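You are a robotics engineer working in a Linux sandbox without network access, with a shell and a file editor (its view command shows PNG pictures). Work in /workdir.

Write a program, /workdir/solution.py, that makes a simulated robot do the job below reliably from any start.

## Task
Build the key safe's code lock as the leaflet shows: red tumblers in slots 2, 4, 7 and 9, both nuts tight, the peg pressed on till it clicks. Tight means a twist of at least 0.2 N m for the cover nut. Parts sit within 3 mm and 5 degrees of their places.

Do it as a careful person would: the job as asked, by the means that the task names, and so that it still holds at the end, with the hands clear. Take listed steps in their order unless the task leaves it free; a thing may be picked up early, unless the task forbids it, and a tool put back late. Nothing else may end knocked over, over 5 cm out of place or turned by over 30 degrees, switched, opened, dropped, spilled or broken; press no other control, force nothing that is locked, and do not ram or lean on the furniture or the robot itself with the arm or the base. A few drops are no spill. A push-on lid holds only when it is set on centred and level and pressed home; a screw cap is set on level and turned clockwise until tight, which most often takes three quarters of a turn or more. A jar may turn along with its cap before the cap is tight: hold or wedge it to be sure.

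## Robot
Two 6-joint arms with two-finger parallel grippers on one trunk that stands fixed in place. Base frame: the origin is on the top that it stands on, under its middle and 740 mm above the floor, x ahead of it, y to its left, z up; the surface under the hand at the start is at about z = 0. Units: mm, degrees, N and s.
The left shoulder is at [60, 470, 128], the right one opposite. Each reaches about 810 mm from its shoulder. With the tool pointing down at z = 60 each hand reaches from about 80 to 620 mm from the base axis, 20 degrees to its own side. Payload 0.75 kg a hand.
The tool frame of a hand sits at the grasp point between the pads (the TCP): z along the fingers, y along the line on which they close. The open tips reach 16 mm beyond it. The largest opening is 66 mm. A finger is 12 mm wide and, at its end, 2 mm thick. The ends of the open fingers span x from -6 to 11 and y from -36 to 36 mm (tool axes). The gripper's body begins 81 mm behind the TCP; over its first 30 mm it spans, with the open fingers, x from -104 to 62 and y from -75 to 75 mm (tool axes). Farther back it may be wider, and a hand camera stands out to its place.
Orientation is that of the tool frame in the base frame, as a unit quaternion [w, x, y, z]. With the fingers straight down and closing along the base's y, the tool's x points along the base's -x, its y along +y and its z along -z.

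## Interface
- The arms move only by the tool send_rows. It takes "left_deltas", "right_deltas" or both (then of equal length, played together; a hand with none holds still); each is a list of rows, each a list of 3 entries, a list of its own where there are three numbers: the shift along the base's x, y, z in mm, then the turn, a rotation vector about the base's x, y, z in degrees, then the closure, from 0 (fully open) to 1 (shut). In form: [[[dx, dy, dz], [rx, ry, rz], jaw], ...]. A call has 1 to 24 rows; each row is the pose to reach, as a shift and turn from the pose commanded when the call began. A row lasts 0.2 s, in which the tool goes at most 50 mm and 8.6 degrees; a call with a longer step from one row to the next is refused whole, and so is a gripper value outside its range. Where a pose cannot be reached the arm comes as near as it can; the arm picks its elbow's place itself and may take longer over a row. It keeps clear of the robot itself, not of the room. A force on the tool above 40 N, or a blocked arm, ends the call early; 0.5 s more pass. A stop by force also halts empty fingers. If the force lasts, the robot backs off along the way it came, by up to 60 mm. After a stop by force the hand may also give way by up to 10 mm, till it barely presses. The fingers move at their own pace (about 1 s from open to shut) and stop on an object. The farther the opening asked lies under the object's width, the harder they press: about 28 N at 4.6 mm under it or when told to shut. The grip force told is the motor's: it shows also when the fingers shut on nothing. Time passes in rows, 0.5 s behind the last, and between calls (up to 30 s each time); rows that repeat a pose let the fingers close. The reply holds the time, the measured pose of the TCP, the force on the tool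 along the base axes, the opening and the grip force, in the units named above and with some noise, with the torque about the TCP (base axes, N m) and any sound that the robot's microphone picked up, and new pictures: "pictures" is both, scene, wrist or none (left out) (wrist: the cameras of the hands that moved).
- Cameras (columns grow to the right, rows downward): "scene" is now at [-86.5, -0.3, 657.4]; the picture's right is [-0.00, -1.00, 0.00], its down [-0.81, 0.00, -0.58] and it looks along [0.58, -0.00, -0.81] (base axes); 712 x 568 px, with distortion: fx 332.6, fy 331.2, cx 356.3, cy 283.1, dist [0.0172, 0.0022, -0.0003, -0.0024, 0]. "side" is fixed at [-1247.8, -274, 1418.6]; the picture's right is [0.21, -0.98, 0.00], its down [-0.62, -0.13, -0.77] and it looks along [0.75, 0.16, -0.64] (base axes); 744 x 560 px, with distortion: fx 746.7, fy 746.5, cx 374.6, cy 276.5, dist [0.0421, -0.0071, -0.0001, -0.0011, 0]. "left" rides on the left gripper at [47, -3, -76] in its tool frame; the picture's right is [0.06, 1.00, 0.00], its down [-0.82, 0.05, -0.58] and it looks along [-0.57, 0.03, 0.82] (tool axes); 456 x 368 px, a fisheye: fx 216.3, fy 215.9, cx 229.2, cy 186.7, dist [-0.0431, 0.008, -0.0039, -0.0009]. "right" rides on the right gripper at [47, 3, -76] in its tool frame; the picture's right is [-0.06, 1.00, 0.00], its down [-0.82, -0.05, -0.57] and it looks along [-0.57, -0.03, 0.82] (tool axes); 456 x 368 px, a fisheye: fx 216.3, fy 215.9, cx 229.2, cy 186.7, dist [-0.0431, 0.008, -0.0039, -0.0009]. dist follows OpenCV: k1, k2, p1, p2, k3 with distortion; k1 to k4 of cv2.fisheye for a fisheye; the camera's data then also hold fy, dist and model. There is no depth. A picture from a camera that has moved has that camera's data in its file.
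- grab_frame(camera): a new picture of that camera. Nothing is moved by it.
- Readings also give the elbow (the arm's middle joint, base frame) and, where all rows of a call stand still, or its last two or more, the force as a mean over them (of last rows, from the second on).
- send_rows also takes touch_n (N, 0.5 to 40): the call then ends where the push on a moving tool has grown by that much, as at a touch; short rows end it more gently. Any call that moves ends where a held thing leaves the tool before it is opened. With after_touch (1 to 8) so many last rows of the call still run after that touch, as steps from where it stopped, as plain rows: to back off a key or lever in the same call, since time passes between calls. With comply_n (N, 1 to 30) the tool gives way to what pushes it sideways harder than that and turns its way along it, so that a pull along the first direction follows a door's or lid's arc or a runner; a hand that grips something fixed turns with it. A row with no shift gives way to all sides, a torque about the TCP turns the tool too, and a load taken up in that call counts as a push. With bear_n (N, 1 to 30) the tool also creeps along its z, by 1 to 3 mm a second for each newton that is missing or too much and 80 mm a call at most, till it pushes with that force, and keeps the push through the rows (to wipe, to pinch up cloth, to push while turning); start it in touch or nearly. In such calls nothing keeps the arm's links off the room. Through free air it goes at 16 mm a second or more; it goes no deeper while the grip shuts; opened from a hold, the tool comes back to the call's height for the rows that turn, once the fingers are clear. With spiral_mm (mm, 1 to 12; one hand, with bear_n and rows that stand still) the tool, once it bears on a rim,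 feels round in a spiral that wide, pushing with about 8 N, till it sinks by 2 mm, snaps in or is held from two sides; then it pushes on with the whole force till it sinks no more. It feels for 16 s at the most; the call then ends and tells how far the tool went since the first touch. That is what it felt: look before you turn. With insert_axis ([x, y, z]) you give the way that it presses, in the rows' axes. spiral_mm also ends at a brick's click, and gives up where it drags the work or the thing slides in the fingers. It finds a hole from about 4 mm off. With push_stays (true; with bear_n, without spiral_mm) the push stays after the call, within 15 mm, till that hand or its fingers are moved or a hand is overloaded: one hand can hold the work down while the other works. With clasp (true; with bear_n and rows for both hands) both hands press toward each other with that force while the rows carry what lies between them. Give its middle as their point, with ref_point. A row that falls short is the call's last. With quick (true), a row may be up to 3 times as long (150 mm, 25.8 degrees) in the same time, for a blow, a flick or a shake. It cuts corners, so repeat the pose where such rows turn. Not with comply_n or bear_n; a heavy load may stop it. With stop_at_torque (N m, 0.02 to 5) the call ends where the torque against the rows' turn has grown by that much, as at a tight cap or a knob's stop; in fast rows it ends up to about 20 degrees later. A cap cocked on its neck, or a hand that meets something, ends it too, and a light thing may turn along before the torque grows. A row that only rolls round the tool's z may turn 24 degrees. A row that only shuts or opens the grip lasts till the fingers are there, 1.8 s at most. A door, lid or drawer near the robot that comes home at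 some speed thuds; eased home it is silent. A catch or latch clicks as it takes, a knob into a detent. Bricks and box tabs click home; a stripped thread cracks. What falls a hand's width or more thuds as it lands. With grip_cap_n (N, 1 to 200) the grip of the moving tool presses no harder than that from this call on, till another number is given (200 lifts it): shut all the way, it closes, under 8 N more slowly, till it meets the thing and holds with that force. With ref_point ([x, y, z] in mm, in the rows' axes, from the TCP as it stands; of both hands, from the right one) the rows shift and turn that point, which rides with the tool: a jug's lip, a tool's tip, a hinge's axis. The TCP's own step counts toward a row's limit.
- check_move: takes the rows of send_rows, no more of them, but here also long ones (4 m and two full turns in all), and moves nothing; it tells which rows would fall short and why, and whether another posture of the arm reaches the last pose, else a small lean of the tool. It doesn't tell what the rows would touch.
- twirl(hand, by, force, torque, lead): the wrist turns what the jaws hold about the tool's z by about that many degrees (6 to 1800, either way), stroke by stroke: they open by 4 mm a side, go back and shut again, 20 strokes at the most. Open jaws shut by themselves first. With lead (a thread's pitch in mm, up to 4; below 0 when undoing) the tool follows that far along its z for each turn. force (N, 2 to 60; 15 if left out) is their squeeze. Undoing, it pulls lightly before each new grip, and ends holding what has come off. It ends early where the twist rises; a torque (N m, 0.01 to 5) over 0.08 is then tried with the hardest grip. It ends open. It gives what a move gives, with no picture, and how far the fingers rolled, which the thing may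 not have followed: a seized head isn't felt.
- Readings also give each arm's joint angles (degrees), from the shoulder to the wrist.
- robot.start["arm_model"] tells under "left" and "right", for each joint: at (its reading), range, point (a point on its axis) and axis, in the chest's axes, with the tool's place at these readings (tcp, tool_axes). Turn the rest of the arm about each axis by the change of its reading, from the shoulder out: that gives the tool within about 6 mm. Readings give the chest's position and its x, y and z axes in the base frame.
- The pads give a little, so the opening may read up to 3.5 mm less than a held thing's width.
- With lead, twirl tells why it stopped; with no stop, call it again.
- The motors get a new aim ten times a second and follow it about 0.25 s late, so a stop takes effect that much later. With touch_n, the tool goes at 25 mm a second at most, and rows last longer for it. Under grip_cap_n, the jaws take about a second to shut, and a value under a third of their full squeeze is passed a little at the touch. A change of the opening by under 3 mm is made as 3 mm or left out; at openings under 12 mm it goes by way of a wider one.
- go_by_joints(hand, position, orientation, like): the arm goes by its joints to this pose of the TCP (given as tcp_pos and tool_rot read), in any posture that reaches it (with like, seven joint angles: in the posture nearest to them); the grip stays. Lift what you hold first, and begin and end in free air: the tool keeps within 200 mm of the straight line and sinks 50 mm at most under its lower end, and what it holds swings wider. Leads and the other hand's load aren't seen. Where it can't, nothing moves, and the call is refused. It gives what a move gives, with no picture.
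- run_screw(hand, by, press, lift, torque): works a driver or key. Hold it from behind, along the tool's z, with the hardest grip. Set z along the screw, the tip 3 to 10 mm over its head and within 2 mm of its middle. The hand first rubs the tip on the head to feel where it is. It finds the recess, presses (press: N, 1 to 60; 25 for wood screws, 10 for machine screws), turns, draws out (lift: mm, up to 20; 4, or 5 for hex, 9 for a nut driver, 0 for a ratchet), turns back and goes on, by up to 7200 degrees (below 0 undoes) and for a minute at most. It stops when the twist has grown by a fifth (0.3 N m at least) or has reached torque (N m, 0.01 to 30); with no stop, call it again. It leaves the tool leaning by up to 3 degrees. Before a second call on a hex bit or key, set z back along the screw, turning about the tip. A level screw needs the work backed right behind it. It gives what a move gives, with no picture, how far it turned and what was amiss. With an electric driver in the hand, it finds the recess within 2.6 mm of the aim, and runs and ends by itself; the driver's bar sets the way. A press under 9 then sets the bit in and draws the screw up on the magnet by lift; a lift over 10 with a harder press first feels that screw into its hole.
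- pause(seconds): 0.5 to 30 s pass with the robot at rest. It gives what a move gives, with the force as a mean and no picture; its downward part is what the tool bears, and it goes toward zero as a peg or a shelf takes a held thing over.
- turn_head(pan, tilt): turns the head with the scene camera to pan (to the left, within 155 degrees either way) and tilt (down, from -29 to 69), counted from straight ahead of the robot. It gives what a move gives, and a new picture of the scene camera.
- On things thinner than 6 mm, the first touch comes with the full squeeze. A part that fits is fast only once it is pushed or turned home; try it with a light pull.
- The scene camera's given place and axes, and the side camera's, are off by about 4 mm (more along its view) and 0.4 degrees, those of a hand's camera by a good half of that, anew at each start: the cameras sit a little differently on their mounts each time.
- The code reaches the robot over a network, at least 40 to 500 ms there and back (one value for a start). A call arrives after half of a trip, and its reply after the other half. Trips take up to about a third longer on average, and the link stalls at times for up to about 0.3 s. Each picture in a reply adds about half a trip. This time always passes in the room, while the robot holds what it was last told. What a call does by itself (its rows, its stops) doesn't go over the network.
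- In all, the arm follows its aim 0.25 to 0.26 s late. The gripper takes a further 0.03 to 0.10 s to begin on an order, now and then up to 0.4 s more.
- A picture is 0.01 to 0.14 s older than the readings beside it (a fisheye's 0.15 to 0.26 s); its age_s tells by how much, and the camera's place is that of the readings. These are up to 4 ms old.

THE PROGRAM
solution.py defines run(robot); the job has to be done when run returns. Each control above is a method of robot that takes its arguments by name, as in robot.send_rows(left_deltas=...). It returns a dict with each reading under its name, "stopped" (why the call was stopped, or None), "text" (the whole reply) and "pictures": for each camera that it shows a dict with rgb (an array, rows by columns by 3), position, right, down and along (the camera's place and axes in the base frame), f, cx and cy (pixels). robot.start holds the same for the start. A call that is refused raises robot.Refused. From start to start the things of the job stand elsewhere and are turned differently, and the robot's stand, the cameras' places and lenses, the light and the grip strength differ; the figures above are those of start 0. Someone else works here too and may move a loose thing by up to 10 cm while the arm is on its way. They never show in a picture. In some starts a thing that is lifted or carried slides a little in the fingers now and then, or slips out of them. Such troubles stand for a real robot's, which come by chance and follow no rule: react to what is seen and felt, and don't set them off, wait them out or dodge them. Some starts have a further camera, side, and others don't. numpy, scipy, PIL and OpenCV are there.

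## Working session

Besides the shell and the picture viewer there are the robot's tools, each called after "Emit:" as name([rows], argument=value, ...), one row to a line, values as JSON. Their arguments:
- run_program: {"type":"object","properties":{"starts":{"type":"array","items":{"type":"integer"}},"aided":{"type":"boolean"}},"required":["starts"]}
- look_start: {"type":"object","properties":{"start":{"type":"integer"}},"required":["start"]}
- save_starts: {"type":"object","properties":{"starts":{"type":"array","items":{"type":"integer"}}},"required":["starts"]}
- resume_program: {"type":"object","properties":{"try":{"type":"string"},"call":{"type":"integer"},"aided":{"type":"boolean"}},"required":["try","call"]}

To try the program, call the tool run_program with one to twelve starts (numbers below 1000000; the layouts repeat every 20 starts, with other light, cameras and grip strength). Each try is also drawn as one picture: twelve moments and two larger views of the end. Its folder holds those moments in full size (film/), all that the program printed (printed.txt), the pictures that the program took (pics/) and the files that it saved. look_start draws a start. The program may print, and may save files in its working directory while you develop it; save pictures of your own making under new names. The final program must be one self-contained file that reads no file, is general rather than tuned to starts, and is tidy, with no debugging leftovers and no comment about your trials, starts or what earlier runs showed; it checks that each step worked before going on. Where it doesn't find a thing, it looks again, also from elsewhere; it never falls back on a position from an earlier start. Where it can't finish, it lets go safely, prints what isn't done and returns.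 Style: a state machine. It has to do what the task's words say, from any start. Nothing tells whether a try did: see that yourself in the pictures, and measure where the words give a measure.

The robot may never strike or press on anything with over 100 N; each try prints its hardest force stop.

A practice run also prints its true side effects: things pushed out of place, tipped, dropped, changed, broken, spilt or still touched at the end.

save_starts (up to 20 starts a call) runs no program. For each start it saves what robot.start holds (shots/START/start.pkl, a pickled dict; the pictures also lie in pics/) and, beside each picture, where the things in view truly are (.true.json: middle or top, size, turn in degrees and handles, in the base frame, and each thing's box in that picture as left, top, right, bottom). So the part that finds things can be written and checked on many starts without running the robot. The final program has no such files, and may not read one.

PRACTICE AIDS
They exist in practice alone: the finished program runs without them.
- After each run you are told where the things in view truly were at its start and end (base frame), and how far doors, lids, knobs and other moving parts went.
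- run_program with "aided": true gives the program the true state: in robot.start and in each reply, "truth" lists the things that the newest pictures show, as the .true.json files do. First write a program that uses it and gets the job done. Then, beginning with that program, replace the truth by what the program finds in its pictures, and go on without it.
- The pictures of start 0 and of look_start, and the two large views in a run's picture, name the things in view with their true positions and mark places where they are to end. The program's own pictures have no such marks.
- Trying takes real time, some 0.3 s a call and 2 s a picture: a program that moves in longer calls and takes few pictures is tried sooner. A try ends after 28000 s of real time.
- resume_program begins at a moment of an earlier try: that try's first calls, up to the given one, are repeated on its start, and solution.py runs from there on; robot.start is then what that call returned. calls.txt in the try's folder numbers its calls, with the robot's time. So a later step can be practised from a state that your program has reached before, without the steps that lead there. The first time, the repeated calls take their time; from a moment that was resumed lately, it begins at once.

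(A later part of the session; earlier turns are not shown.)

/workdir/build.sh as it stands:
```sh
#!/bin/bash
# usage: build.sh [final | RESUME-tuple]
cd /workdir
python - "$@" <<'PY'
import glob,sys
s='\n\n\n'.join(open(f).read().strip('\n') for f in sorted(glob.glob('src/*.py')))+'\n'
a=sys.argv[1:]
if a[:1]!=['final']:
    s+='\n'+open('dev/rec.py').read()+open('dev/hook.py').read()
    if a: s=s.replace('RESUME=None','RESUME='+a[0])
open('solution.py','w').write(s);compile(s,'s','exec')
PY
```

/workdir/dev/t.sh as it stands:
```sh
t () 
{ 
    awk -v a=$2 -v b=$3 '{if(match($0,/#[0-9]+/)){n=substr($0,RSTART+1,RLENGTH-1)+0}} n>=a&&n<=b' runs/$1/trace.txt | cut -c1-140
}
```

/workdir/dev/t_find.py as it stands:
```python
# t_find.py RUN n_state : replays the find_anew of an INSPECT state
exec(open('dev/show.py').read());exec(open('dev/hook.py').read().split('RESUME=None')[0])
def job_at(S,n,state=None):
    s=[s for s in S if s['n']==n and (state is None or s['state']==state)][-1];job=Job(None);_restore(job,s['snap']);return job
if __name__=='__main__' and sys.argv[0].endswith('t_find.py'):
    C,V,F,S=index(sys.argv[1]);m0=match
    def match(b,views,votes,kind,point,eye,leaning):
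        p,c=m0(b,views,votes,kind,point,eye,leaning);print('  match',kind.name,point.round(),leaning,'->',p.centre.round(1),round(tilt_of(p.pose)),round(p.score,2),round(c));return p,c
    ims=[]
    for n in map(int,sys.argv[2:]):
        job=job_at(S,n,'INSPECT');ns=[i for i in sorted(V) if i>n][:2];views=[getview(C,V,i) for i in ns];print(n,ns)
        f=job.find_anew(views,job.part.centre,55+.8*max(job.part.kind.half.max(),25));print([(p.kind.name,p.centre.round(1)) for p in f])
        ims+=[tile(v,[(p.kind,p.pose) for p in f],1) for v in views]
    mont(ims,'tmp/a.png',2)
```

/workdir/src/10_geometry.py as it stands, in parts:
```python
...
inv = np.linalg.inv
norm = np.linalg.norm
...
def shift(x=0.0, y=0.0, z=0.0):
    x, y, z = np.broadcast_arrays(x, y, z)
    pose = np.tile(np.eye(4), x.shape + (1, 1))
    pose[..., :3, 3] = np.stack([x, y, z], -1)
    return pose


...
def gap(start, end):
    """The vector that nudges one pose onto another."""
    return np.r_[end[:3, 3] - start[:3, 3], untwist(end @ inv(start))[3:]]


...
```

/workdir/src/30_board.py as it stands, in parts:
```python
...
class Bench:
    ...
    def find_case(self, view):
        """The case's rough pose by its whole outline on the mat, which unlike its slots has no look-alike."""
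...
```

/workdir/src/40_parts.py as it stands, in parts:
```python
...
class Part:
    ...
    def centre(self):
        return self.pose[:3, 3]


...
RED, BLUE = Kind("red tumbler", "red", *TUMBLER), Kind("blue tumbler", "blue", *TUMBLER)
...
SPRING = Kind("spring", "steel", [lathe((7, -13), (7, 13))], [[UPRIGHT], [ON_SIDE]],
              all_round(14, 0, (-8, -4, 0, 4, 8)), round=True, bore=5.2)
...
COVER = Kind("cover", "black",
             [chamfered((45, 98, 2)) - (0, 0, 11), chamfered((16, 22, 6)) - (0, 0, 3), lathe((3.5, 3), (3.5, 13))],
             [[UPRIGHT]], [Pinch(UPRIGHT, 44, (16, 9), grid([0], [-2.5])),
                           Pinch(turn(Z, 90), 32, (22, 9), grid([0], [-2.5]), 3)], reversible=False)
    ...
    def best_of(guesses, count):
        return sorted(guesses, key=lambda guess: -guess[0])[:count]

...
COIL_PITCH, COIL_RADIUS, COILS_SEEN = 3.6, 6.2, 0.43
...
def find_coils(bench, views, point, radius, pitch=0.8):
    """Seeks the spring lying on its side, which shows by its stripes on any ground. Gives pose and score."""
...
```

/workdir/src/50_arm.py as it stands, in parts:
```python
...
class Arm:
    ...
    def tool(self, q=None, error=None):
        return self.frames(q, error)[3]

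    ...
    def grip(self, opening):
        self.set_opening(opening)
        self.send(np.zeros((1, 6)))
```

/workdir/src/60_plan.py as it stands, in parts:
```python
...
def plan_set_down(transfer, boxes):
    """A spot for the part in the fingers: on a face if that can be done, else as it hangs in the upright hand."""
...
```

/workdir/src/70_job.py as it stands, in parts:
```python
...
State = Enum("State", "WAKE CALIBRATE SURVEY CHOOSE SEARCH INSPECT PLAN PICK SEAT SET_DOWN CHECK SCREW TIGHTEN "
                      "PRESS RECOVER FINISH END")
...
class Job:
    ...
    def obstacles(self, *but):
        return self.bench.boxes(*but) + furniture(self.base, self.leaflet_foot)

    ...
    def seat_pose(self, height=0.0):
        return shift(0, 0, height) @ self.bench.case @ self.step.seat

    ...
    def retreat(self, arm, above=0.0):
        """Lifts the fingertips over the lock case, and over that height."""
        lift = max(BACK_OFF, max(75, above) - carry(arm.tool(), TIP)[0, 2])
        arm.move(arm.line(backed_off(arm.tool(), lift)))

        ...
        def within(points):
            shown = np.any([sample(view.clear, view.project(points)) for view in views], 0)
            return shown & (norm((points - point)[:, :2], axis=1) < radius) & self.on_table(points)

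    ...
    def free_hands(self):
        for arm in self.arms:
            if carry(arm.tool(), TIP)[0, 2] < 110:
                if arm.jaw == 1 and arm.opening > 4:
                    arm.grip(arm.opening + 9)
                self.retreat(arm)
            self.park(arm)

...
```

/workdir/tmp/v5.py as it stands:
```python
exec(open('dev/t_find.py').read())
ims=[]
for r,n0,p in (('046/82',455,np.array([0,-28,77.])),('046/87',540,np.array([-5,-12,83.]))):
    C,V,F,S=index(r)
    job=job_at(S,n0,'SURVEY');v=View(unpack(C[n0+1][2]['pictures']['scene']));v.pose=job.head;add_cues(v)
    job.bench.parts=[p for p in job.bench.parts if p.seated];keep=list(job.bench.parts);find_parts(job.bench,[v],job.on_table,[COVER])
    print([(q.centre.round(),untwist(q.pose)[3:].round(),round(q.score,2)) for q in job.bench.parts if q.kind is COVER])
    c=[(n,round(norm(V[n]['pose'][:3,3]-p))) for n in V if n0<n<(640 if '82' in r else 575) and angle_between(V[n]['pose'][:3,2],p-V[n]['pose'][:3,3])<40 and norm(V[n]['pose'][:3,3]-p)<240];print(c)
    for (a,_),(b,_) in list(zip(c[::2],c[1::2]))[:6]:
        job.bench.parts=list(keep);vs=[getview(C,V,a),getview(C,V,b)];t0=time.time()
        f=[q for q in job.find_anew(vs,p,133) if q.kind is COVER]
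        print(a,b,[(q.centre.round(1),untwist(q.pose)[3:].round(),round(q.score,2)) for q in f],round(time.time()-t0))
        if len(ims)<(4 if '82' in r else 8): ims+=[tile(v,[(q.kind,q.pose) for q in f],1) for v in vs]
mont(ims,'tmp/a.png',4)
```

View /workdir/tmp/a.png

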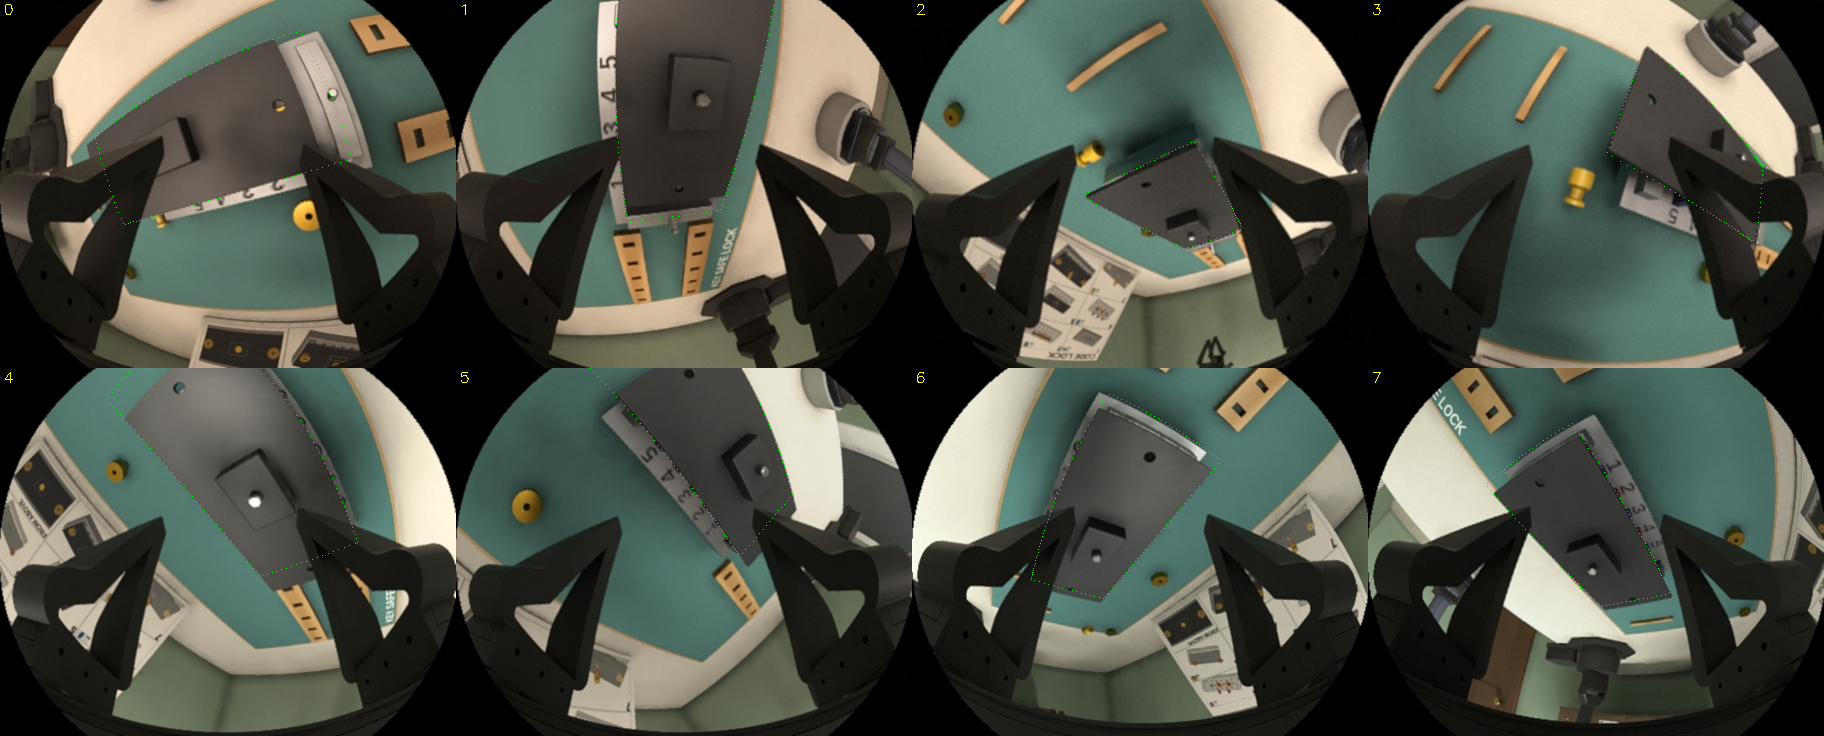

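```bash
cd /workdir && python - <<'E'
import sys;sys.path.insert(0,'dev');from ed import sub
sub('40','''    guesses = [guess for group in groups for guess in best_of(map(best_place, group), 2)]
''','''    guesses = best_of([guess for group in groups for guess in best_of(map(best_place, group), 2)], 12 if close else 1)
    if kind is COVER:  # the case under it can look as dark
        guesses = [(covered, pose @ shift(0, y)) for covered, pose in guesses for y in range(-30, 31, 5)]
''','''    for covered, pose in best_of(guesses, 12 if close else 1):''','''    for covered, pose in guesses:''')
E
python tmp/v5.py | grep -v "^\[([0-9]"
```

```text
[(array([-21, 26, 78]), array([0, 0, 1]), np.float64(0.29)), (array([-32, -28, 110]), array([0, 0, 5]), np.float64(0.48))]
457 458 [(array([-7.1, -30.9, 77.3]), array([-8, -1, -1]), np.float64(0.88))] 4
460 461 [(array([-7.6, -30.5, 76.3]), array([-8, -1, 0]), np.float64(0.71))] 3
464 529 [(array([-7.4, -30.9, 79.5]), array([-6, -2, 0]), np.float64(0.38))] 2
530 533 [(array([-1, -27.5, 75]), array([-9, 1, 11]), np.float64(0.73))] 2
534 536 [(array([-0.6, -27.3, 74.8]), array([-8, 1, 11]), np.float64(0.76))] 2
537 539 [(array([-1.1, -27.5, 75.4]), array([-8, 0, 11]), np.float64(0.76))] 4
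[(array([-5, -13, 78]), array([0, 0, 3]), np.float64(0.59))]
547 548 [(array([-7.5, -12.1, 83.6]), array([0, 0, 3]), np.float64(0.85))] 2
551 552 [(array([-7.2, -13, 82.9]), array([0, 0, 3]), np.float64(0.87))] 2
554 555 [(array([-6.9, -12.3, 82.7]), array([0, 0, 3]), np.float64(0.75))] 2
557 558 [(array([-7.2, -11.7, 83.5]), array([0, 0, 3]), np.float64(0.79))] 2
560 561 [(array([-7.2, -12.4, 83.4]), array([0, 0, 3]), np.float64(0.76))] 2
562 564 [(array([-8.8, -12.9, 83.8]), array([1, 0, 4]), np.float64(0.42))] 2
```

```bash
cd /workdir && python - <<'E'
import sys;sys.path.insert(0,'dev');from ed import sub
sub('40','''    if kind is COVER:  # the case under it can look as dark''','''    if kind is COVER and close:  # the case under it can look as dark''',
'''                best = None
''','''                best, least = None, 0.1 if colour == "black" and not view.fisheye else 0.25
''','''                    if covered > 0 and within(part.centre[None]) and part.score > (best.score + 0.15 if best else 0.25):
                        best = part
''','''                    if covered > 0 and within(part.centre[None]) and part.score > least:
                        best, least = part, part.score + 0.15
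''','COIL_PITCH, COIL_RADIUS, COILS_SEEN = 3.6, 6.2, 0.43','COIL_PITCH, COIL_RADIUS = 3.6, 6.2\nCOILS_HINTED, COILS_SEEN = 0.33, 0.43')
sub('70','''        case = self.bench.find_case(view)
        if norm(gap(self.bench.case, case)) > 5:
''','''        cover, case = next(step for step in self.steps if step.kind is COVER), self.bench.find_case(view)
        if norm(gap(self.bench.case, case)) > 5 and (cover.done or not cover.attempts):
''','''        uncovered = not any(step.kind is COVER and step.attempts for step in self.steps)
        for step in self.steps:
            if uncovered and step.done and step.kind in (RED, BLUE) and step.second_looks < 2:
''','''        for step in self.steps:
            if step.done and step.kind in (RED, BLUE) and step.second_looks < 2 and not cover.attempts:
''','''                return State.CHOOSE
        self.blanks = []
''','''                return State.CHOOSE
            for view in views if self.step.kind is SPRING else []:  # its coils are faint from that far
                self.part = Part(SPRING, *find_coils(self.bench, [view], point, 100))
                if self.part.score > COILS_HINTED:
                    return State.INSPECT
        self.blanks = []
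''')
E
grep -n "def recover" -A22 src/70*
```

```text
572:    def recover(self):
573-        """Frees the hands. A part that is still in the fingers is set down on the mat."""
574-        self.bench.doubt_case(3 if any(norm(arm.tool()[:2, 3]) < 200 for arm in self.arms) else 0)
575-        if self.held is not None:
576-            arm, part = self.transfer.arm, self.part
577-            arm.grip(0)
578-            part.pose = arm.tool() @ self.held
579-            if arm.opening < 4:
580-                self.held, self.dropped[part.kind.name] = None, part.centre
581-            else:
582-                self.retreat(arm)
583-                self.transfer = plan_set_down(replace(self.transfer, grasp=inv(self.held), width=arm.opening + 1),
584-                                              self.obstacles(part))
585-                return State.SET_DOWN
586-        self.free_hands()
587-        return State.SURVEY
588-
589-    def free_hands(self):
590-        for arm in self.arms:
591-            if carry(arm.tool(), TIP)[0, 2] < 110:
592-                if arm.jaw == 1 and arm.opening > 4:
593-                    arm.grip(arm.opening + 9)
594-                self.retreat(arm)
```

```bash
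cd /workdir && python - <<'E'
import sys;sys.path.insert(0,'dev');from ed import sub
sub('70','''        if self.held is not None:
            arm, part = self.transfer.arm, self.part…    def free_hands''','''        if self.held is None:
            self.free_hands()
            return State.SURVEY
        arm, part = self.transfer.arm, self.part
        arm.grip(0)
        part.pose = arm.tool() @ self.held
        if arm.opening > 4:
            self.retreat(arm)
            self.transfer = plan_set_down(replace(self.transfer, grasp=inv(self.held), width=arm.opening + 1),
                                          self.obstacles(part))
            return State.SET_DOWN
        self.held, self.dropped[part.kind.name] = None, part.centre
        self.free_hands()
        if self.transfer.to_seat and norm(gap(self.seat_pose(), part.pose)[:2]) < 5:  # it may have fallen in
            self.step.part = part
            return State.CHECK
        return State.SURVEY

''')
E
echo '{}' > dev/fault.txt; echo 'more>=2 or t>3800' > dev/stop.txt; ./build.sh "[('046_start80',63),('046_start82',452),('046_start87',537)]"
```

```text
(no output)
```

Emit:
resume_program(try="046_start82", call=452)

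```text
start 82: the program ran to its end; ended at 1120 s after 124 calls; force stops 0; side effects: none; picture: runs/047_start82/film.png
truly, at the start (base frame, mm): lock slide middle [441.0, -54.0, 24.0], turned 72.0 degrees; return spring middle [373.0, 162.0, 25.0], turned -113.0 degrees; plain tumbler middle [259.0, 267.0, 26.0], turned -180.0 degrees; code tumbler middle [397.0, 239.0, 26.0], turned -178.0 degrees; plain tumbler middle [191.0, 344.0, 26.0], turned 134.0 degrees; code tumbler middle [142.0, 125.0, 26.0], turned 51.0 degrees; plain tumbler middle [324.0, 152.0, 26.0], turned -85.0 degrees; plain tumbler middle [173.0, 13.0, 26.0], turned -75.0 degrees; code tumbler middle [360.0, 227.0, 26.0], turned 21.0 degrees; plain tumbler middle [202.0, 119.0, 26.0], turned -4.0 degrees; code tumbler middle [162.0, 272.0, 26.0], turned -51.0 degrees; plain tumbler middle [348.0, 273.0, 26.0], turned 68.0 degrees; lock cover middle [225.0, -235.0, 33.0], turned -90.0 degrees; cover nut middle [336.0, 39.0, 19.0], turned 106.0 degrees; cover nut middle [390.0, -272.0, 19.0], turned -97.0 degrees; key peg middle [303.0, -125.0, 21.0], turned 2.0 degrees
truly, at the end (base frame, mm): lock slide middle [255.0, 11.0, 36.0], turned 90.0 degrees; return spring middle [255.0, -55.0, 37.0], turned -131.0 degrees; plain tumbler middle [227.0, 50.0, 38.0], turned 90.0 degrees; code tumbler middle [227.0, -25.0, 38.0], turned -90.0 degrees; plain tumbler middle [227.0, -50.0, 38.0], turned 90.0 degrees; code tumbler middle [283.0, 25.0, 38.0], turned 90.0 degrees; plain tumbler middle [283.0, -50.0, 38.0], turned -92.0 degrees; plain tumbler middle [283.0, 0.0, 38.0], turned 90.0 degrees; code tumbler middle [283.0, -25.0, 38.0], turned -90.0 degrees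; plain tumbler middle [283.0, 50.0, 38.0], turned 90.0 degrees; code tumbler middle [227.0, 25.0, 38.0], turned 90.0 degrees; plain tumbler middle [227.0, 0.0, 38.0], turned -90.0 degrees; lock cover middle [255.0, 0.0, 67.0], turned -90.0 degrees; cover nut middle [255.0, 83.0, 64.0], turned 51.0 degrees; cover nut middle [390.0, -272.0, 19.0], turned -97.0 degrees; key peg middle [303.0, -126.0, 21.0], turned -68.0 degrees
done 14 calls 576 attempts [2, 2, 5, 7, 2, 6, 2, 5, 2, 7, 6, 5, 6, 2, 0, 0]
```

Emit:
resume_program(try="046_start80", call=63)

```text
start 80: the program ran to its end; ended at 507 s after 133 calls; force stops 0; side effects: none; picture: runs/048_start80/film.png
truly, at the start (base frame, mm): lock slide middle [416.0, -181.0, 24.0], turned -24.0 degrees; return spring middle [397.0, 124.0, 25.0], turned 28.0 degrees; plain tumbler middle [329.0, 371.0, 4.0], turned 177.0 degrees; code tumbler middle [342.0, 250.0, 26.0], turned 65.0 degrees; plain tumbler middle [163.0, 331.0, 26.0], turned -99.0 degrees; code tumbler middle [245.0, 275.0, 26.0], turned -170.0 degrees; plain tumbler middle [259.0, 185.0, 26.0], turned -20.0 degrees; plain tumbler middle [206.0, 121.0, 26.0], turned -105.0 degrees; code tumbler middle [274.0, 224.0, 26.0], turned 156.0 degrees; plain tumbler middle [111.0, 283.0, 7.0], turned 96.0 degrees; code tumbler middle [238.0, 141.0, 26.0], turned -153.0 degrees; plain tumbler middle [289.0, 342.0, 26.0], turned 131.0 degrees; lock cover middle [225.0, -235.0, 33.0], turned -90.0 degrees; cover nut middle [401.0, 56.0, 19.0], turned -105.0 degrees; cover nut middle [418.0, -287.0, 19.0], turned 5.0 degrees; key peg middle [324.0, -144.0, 21.0], turned -3.0 degrees
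truly, at the end (base frame, mm): lock slide middle [255.0, 12.0, 36.0], turned 89.0 degrees; return spring middle [255.0, -55.0, 37.0], turned -161.0 degrees; plain tumbler middle [329.0, 371.0, 4.0], turned 177.0 degrees; code tumbler middle [342.0, 250.0, 26.0], turned 65.0 degrees; plain tumbler middle [163.0, 331.0, 26.0], turned -99.0 degrees; code tumbler middle [245.0, 275.0, 26.0], turned -170.0 degrees; plain tumbler middle [259.0, 185.0, 26.0], turned -20.0 degrees; plain tumbler middle [206.0, 121.0, 26.0], turned -105.0 degrees; code tumbler middle [274.0, 224.0, 26.0], turned 156.0 degrees; plain tumbler middle [111.0, 283.0, 7.0], turned 96.0 degrees; code tumbler middle [283.0, 25.0, 38.0], turned -90.0 degrees; plain tumbler middle [289.0, 342.0, 26.0], turned 131.0 degrees; lock cover middle [225.0, -235.0, 33.0], turned -90.0 degrees; cover nut middle [401.0, 56.0, 19.0], turned -105.0 degrees; cover nut middle [418.0, -287.0, 19.0], turned 5.0 degrees; key peg middle [324.0, -146.0, 21.0], turned -73.0 degrees
done 3 calls 196 attempts [2, 24, 2, 0, 0, 0, 0, 0, 0, 0, 0, 0, 0, 0, 0, 0]
```

```bash
cd /workdir && . dev/t.sh; t 047_start82 450 480 | head -24; d=$(ls runs | tail -1); grep -v "found.*tumbler\|^CHOOSE\|^SURVEY" runs/$d/trace.txt | sed -n '/^SEARCH/,$p' | head -50 | cut -c1-130
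```

```text
WAKE #452 t0 [slide] 
RECOVER #452 t0 [cover] 
SURVEY #455 t901 [cover] 
CHOOSE #456 t901 [cover] 
INSPECT #456 t901 [cover] cover [-28.7 -38.1 110]
  found #458 cover [-7.3 -31.8 75.7] t8 s0.64 
PLAN #458 t908 [cover] 
PICK #458 t908 [cover] left w44 o58 c0.4 tilt 8/0 seat pad[0 0 -2.5]
  follow_part #460 d[0.1 0.9 0.5 -0.3 -0.3 -0.2] s0.80 
  follow_part #461 d[0.2 0.1 0.5 0.1 0.2 0.1] s0.81 
  load #463 h[0.3 0 -3.1 -0.3 0.1 0.1] s0.91/0.91 o43.4 seat[-10.6 -26.1 34.2] 
SEAT #463 t923 [cover] 
  load #464 h[0 0 -3 -0.3 0.4 0.1] s0.85/0.85 o43.4 seat[-0.3 -0.3 37.3] 
  load #465 h[0.1 0 -3 -0.3 0.4 0.1] s0.90/0.90 o43.4 seat[-0.5 -0.3 28.2] 
  load #466 h[0.1 0 -3 -0.3 0.3 0.1] s0.90/0.90 o43.4 seat[-1.3 -0.1 19] 
  lower + [-0.2 0.3 13.8] F[-0.1, -2.3, 1.4]
  lower + [-0.5 -0.1 0.8] F[-0.1, -2.7, 1.7]
  load #472 h[0.1 0 -3 -0.3 0.3 0] s0.90/0.90 o43.4 seat[-0.6 -0.1 1.4] 
CHECK #474 t934 [cover] 
  check #476 d[-0.8 0 -1.9 0 -0.8 -0.1] s0.83 
SURVEY #476 t938 [left nut] 
CHOOSE #478 t941 [left nut] 
INSPECT #478 t941 [left nut] nut [81.1 39 18.2]
  found #480 nut [81.2 39 18.2] t0 s0.78 
SEARCH #107 t306 [spring] 
  found #109 spring [4 -49.6 44] t90 s1.00 
INSPECT #109 t314 [spring] spring [4 -49.6 44]
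  found #112 spring [2.4 -50.4 44] t90 s1.00 
PLAN #112 t326 [spring] 
PICK #112 t326 [spring] right w14 o21 c3.4 tilt 10/10 stage pad[0 0 -8]
  load #126 h[1.4 0 -0.8 0 0.2 0] s0.00/0.00 o12.6 seat[1.9 5.3 39.2] 
SET_DOWN #126 t349 [spring] 
  load #127 h[1.4 0 -0.8 0 0.2 0] s0.00/0.00 o12.6 seat[125 -4.4 8.3] 
  load #128 h[1.4 0 -0.8 0 0.2 0] s0.00/0.00 o12.6 seat[125.3 -4.5 -13] 
  lower + [0.2 0.6 -1] F[3.5, 5.2, 5.9]
INSPECT #132 t361 [spring] spring [125 -59.8 16.7]
  found #134 spring [123.4 -58.2 19] t90 s1.00 
PLAN #134 t366 [spring] 
PICK #134 t366 [spring] right w14 o28 c0.4 tilt 0/0 stage pad[0 0 0]
  load #139 h[-1.3 0 -0.3 0 0 0] s0.00/0.00 o12.6 seat[124.4 -2 11.8] 
SET_DOWN #139 t383 [spring] 
  load #141 h[-1.3 0 -0.3 0 0 0] s0.00/0.00 o12.6 seat[154.3 -2.6 8.9] 
  load #142 h[-1.3 0 -0.3 0 0 0] s0.00/0.00 o12.6 seat[153.8 -3.8 -12.3] 
  lower + [-0.1 0.6 -0.1] F[4.6, 5.1, 11.3]
INSPECT #147 t401 [spring] spring [154.6 -59.8 19]
  found #149 spring [155.4 -59.8 19] t90 s1.00 
PLAN #149 t406 [spring] 
PICK #149 t406 [spring] right w14 o28 c8.8 tilt 30/60 stage pad[0 0 -4]
  load #153 h[-1.6 0 -0.8 0 -0.1 0] s0.00/0.00 o12.6 seat[155.8 -3 14.2] 
SET_DOWN #153 t418 [spring] 
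  load #154 h[-1.6 0 -0.8 0 -0.1 0] s0.00/0.00 o12.6 seat[123.3 -5.3 10.3] 
  load #155 h[-1.6 0 -0.8 0 -0.1 0] s0.00/0.00 o12.6 seat[123.5 -4.9 -9.3] 
  lower + [0.7 1.1 -0.2] F[-4.1, -1.2, 6.5]
INSPECT #160 t432 [spring] spring [125.1 -60.1 19.9]
  found #162 spring [125.7 -58.7 24.9] t0 s0.82 
PLAN #162 t439 [spring] 
PICK #162 t439 [spring] right w14 o28 c0.0 tilt 0/0 seat pad[0 0 0]
  follow_part #163 d[0 0 -0.2 -0.1 -0.8 5.6] s0.79 
  follow_part #164 d[0.1 -0.1 -0.3 -0.5 -0.1 4.3] s0.68 
  load #166 h[0 0 0.8 0 0.1 0] s0.79/0.68 o12.6 seat[125.3 -4.2 18.4] 
SEAT #166 t449 [spring] 
  load #167 h[0 0 0.8 0 0.1 0] s0.79/0.68 o12.6 seat[-1.1 0.8 35.6] 
  load #168 h[0 0 0.8 0 0.1 0] s0.79/0.68 o12.6 seat[0.5 -0.1 22.1] 
  load #169 h[0 0 0.8 0 0.1 0] s0.79/0.68 o12.6 seat[0.4 -0.2 15.9] 
  lower + [-0.2 -0.1 7.3] F[0.3, 1.8, 3.3]
  load #172 h[0 0 0.8 0 0.1 0] s0.79/0.68 o12.6 seat[0 -0.2 7.1] 
CHECK #174 t460 [spring] 
  check #176 d[-0.2 -0.1 -0.4 -0.2 0.1 0] s0.78 
INSPECT #178 t469 [tumbler 2] red tumbler [-17.1 141.1 25.9]
PLAN #180 t477 [tumbler 2] 
PICK #180 t477 [tumbler 2] left w8 o22 c0.4 tilt 0/0 seat pad[0 0 7]
  follow_part #181 d[-0.2 0.1 0 0.3 -0.1 1.7] s0.97 
  follow_part #182 d[-0.1 0.3 0 0.1 -0.1 0.1] s0.97 
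  load #184 h[-0.5 -0.2 -1.6 0.3 0.1 -0.1] s0.99/0.99 o6.9 seat[-47.6 115.6 18.8] 
```

```bash
cd /workdir && . dev/t.sh; t 046_start87 262 345 | grep -v "^CHOOSE" | cut -c1-120 | head -80
```

```text
  load #266 h[-0.8 0 -2.1 0 -0.3 0.1] s0.52/0.52 o6.8 seat[-0.7 0.5 1.8] 
CHECK #268 t600 [tumbler 7] 
  check #270 d[-0.1 -0.2 0 -0.7 -0.7 -0.6] s0.93 
SURVEY #270 t604 [tumbler 9] 
INSPECT #272 t608 [tumbler 9] red tumbler [1.9 320.2 25.9]
  found #274 red tumbler [2 320 25.9] t0 s0.97 
PLAN #274 t615 [tumbler 9] 
PICK #274 t615 [tumbler 9] left w8 o22 c0.5 tilt 0/0 seat pad[0 0 7]
  follow_part #275 d[0 0.2 0 0.2 0.2 0] s0.96 
  follow_part #276 d[0 0.1 0 0.3 0 -0.4] s0.95 
  load #278 h[0 0 -1.9 0.1 -0.4 0] s0.88/0.88 o6.8 seat[28.3 345.9 20.8] 
SEAT #278 t625 [tumbler 9] 
  load #279 h[0.1 0 -1.8 0 -0.7 0] s0.99/0.99 o6.8 seat[-1.2 -0.9 38.8] 
!! TEST RELEASE tumbler 9 [-28.9 -26.3 76.8]
!! seat: released
RECOVER #281 t632 [tumbler 9] 
SURVEY #284 t638 [tumbler 9] 
SEARCH #285 t638 [tumbler 9] 
  found #287 red tumbler [-28.1 -25.7 38.4] t2 s0.98 
INSPECT #287 t646 [tumbler 9] red tumbler [-28.1 -25.7 38.4]
  found #290 red tumbler [-31.1 -23.8 38.3] t22 s0.79 
PLAN #290 t657 [tumbler 9] 
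PICK #290 t657 [tumbler 9] right w8 o22 c2.8 tilt 16/10 seat pad[-3 0 7]
  follow_part #291 d[0.3 1 0 -0.1 0 -5.6] s0.63 
  follow_part #292 d[-0.2 -0.1 0 0.1 0 1.2] s0.62 
  load #294 h[-3.5 0 -3.3 0 -24 -0.2] s0.33/0.94 o7.8 seat[-0.6 -10 13] 
SEAT #294 t667 [tumbler 9] 
  load #295 h[1 -0.5 -0.9 0.6 -11.6 -0.4] s0.03/0.92 o6.8 seat[-6.4 0.4 33] 
  reg #296 NONE
  load #296 h[1.1 -0.7 -0.8 0.8 -12 -0.6] s0.97/0.73 o6.8 seat[-1.4 -0.3 21.1] 
  reg #297 NONE
  load #297 h[0.7 -1.1 -0.9 1.1 -13.6 -1.1] s0.86/0.92 o6.8 seat[-1.4 0.6 20.9] 
  lower - [-1.6 1.9 20.8] F[-6.3, -9.5, 12.0]
  reg #299 NONE
  load #299 h[0.4 -0.6 -0.9 0.6 -14 -0.6] s0.53/0.55 o6.8 seat[-1 2.6 20.8] 
  lower - [-0.9 2.5 20.8] F[-1.0, 1.5, 13.4]
  reg #301 NONE
  load #301 h[0 -0.7 -0.9 0.7 -15.6 -0.7] s0.97/0.98 o6.8 seat[-0.9 0.4 20.2] 
  lower - [-0.7 0.2 20.1] F[-3.1, -3.4, 11.5]
  reg #303 NONE
  load #303 h[-1.3 -0.4 -0.9 0.5 -17 -0.4] s0.35/0.96 o6.8 seat[0.1 0.4 19.6] 
  lower - [0.7 1 19.7] F[-7.0, -10.1, 8.9]
  reg #305 NONE
  load #305 h[-1.1 -0.5 -0.9 0.5 -18.1 -0.2] s0.96/0.98 o6.8 seat[0.5 0.6 19.4] 
  lower - [0.3 0.5 19.2] F[-5.4, -7.8, 10.8]
  reg #307 NONE
  load #307 h[-1.9 -0.3 -1 0.3 -18.2 -0.4] s0.95/0.97 o6.8 seat[1.2 0.7 19.3] 
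  lower - [1.2 0.5 19.2] F[1.2, 4.7, 15.1]
  reg #309 NONE
  load #309 h[-1.8 -0.4 -1.1 0.5 -18.7 -0.4] s0.82/0.82 o6.8 seat[1.2 0.6 19.2] 
  lower - [1.2 0.5 19.2] F[3.0, 5.1, 15.1]
  reg #311 NONE
  load #311 h[-2.1 -0.4 -1.1 0.5 -17.4 -0.3] s0.79/0.80 o6.8 seat[0.8 -2.4 19] 
  lower - [0.3 -2.8 19] F[5.5, 8.1, 5.4]
  reg #313 NONE
  load #313 h[-2 -0.4 -1.1 0.5 -18.5 -0.4] s0.41/0.31 o6.8 seat[0.4 -2.5 19.1] 
  lower - [1.1 -0.9 19] F[-8.3, -12.3, 8.5]
  reg #315 NONE
  load #315 h[-2 -0.4 -1.1 0.5 -17.6 -0.4] s0.92/0.92 o7.0 seat[1.1 -0.8 18.9] 
  lower - [1.1 -1.1 18.8] F[3.8, 3.7, 14.0]
  reg #317 NONE
  load #317 h[-1.8 -0.4 -1.1 0.5 -18.3 -0.4] s0.93/0.79 o6.8 seat[0.9 -1.3 18.6] 
  lower - [1 -1.5 18.8] F[-5.0, -8.4, 6.2]
  reg #319 NONE
  load #319 h[-1.9 -0.4 -1.1 0.5 -18.3 -0.4] s0.73/0.93 o6.8 seat[1.2 -1.4 18.8] 
  lower - [1.2 -0.9 18.6] F[2.3, 4.0, 13.6]
  load #321 h[-1.6 -0.4 -1 0.5 -21 -0.4] s0.92/0.83 o6.8 seat[0 -0.9 34.3] 
!! seat: the tumbler 9 does not go in
RECOVER #321 t701 [tumbler 9] 
SET_DOWN #323 t704 [tumbler 9] 
  reg #324 NONE
  load #324 h[-0.1 0 0 0 1.1 0] s0.99/0.83 o6.8 seat[152.8 4.6 14.2] 
  load #325 h[-0.1 0 0 0 1 0.1] s0.99/0.93 o6.8 seat[157 7.1 -6.1] 
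  lower - [1 1.5 4.8] F[-3.1, -3.7, 0.9]
INSPECT #328 t713 [tumbler 9] red tumbler [127 -18.9 30.6]
  found #330 red tumbler [126.3 -19.3 25.7] t0 s0.96 
PLAN #330 t720 [tumbler 9] 
PICK #330 t720 [tumbler 9] right w8 o22 c0.7 tilt 10/10 seat pad[0 0 7]
  follow_part #331 d[0 0.1 0.1 -0.5 -0.1 -1] s0.98 
  follow_part #332 d[0 -0.4 0 0 0 1] s0.98 
```

```bash
cd /workdir && echo '{}' > dev/fault.txt; echo 't>3800' > dev/stop.txt; ./build.sh; awk 'length>120{print FILENAME": "FNR}' src/*; df -h . | tail -1; du -sh runs
```

```text
/dev/vda        252G  9.2G   72G  12% /
7.4G	runs
```

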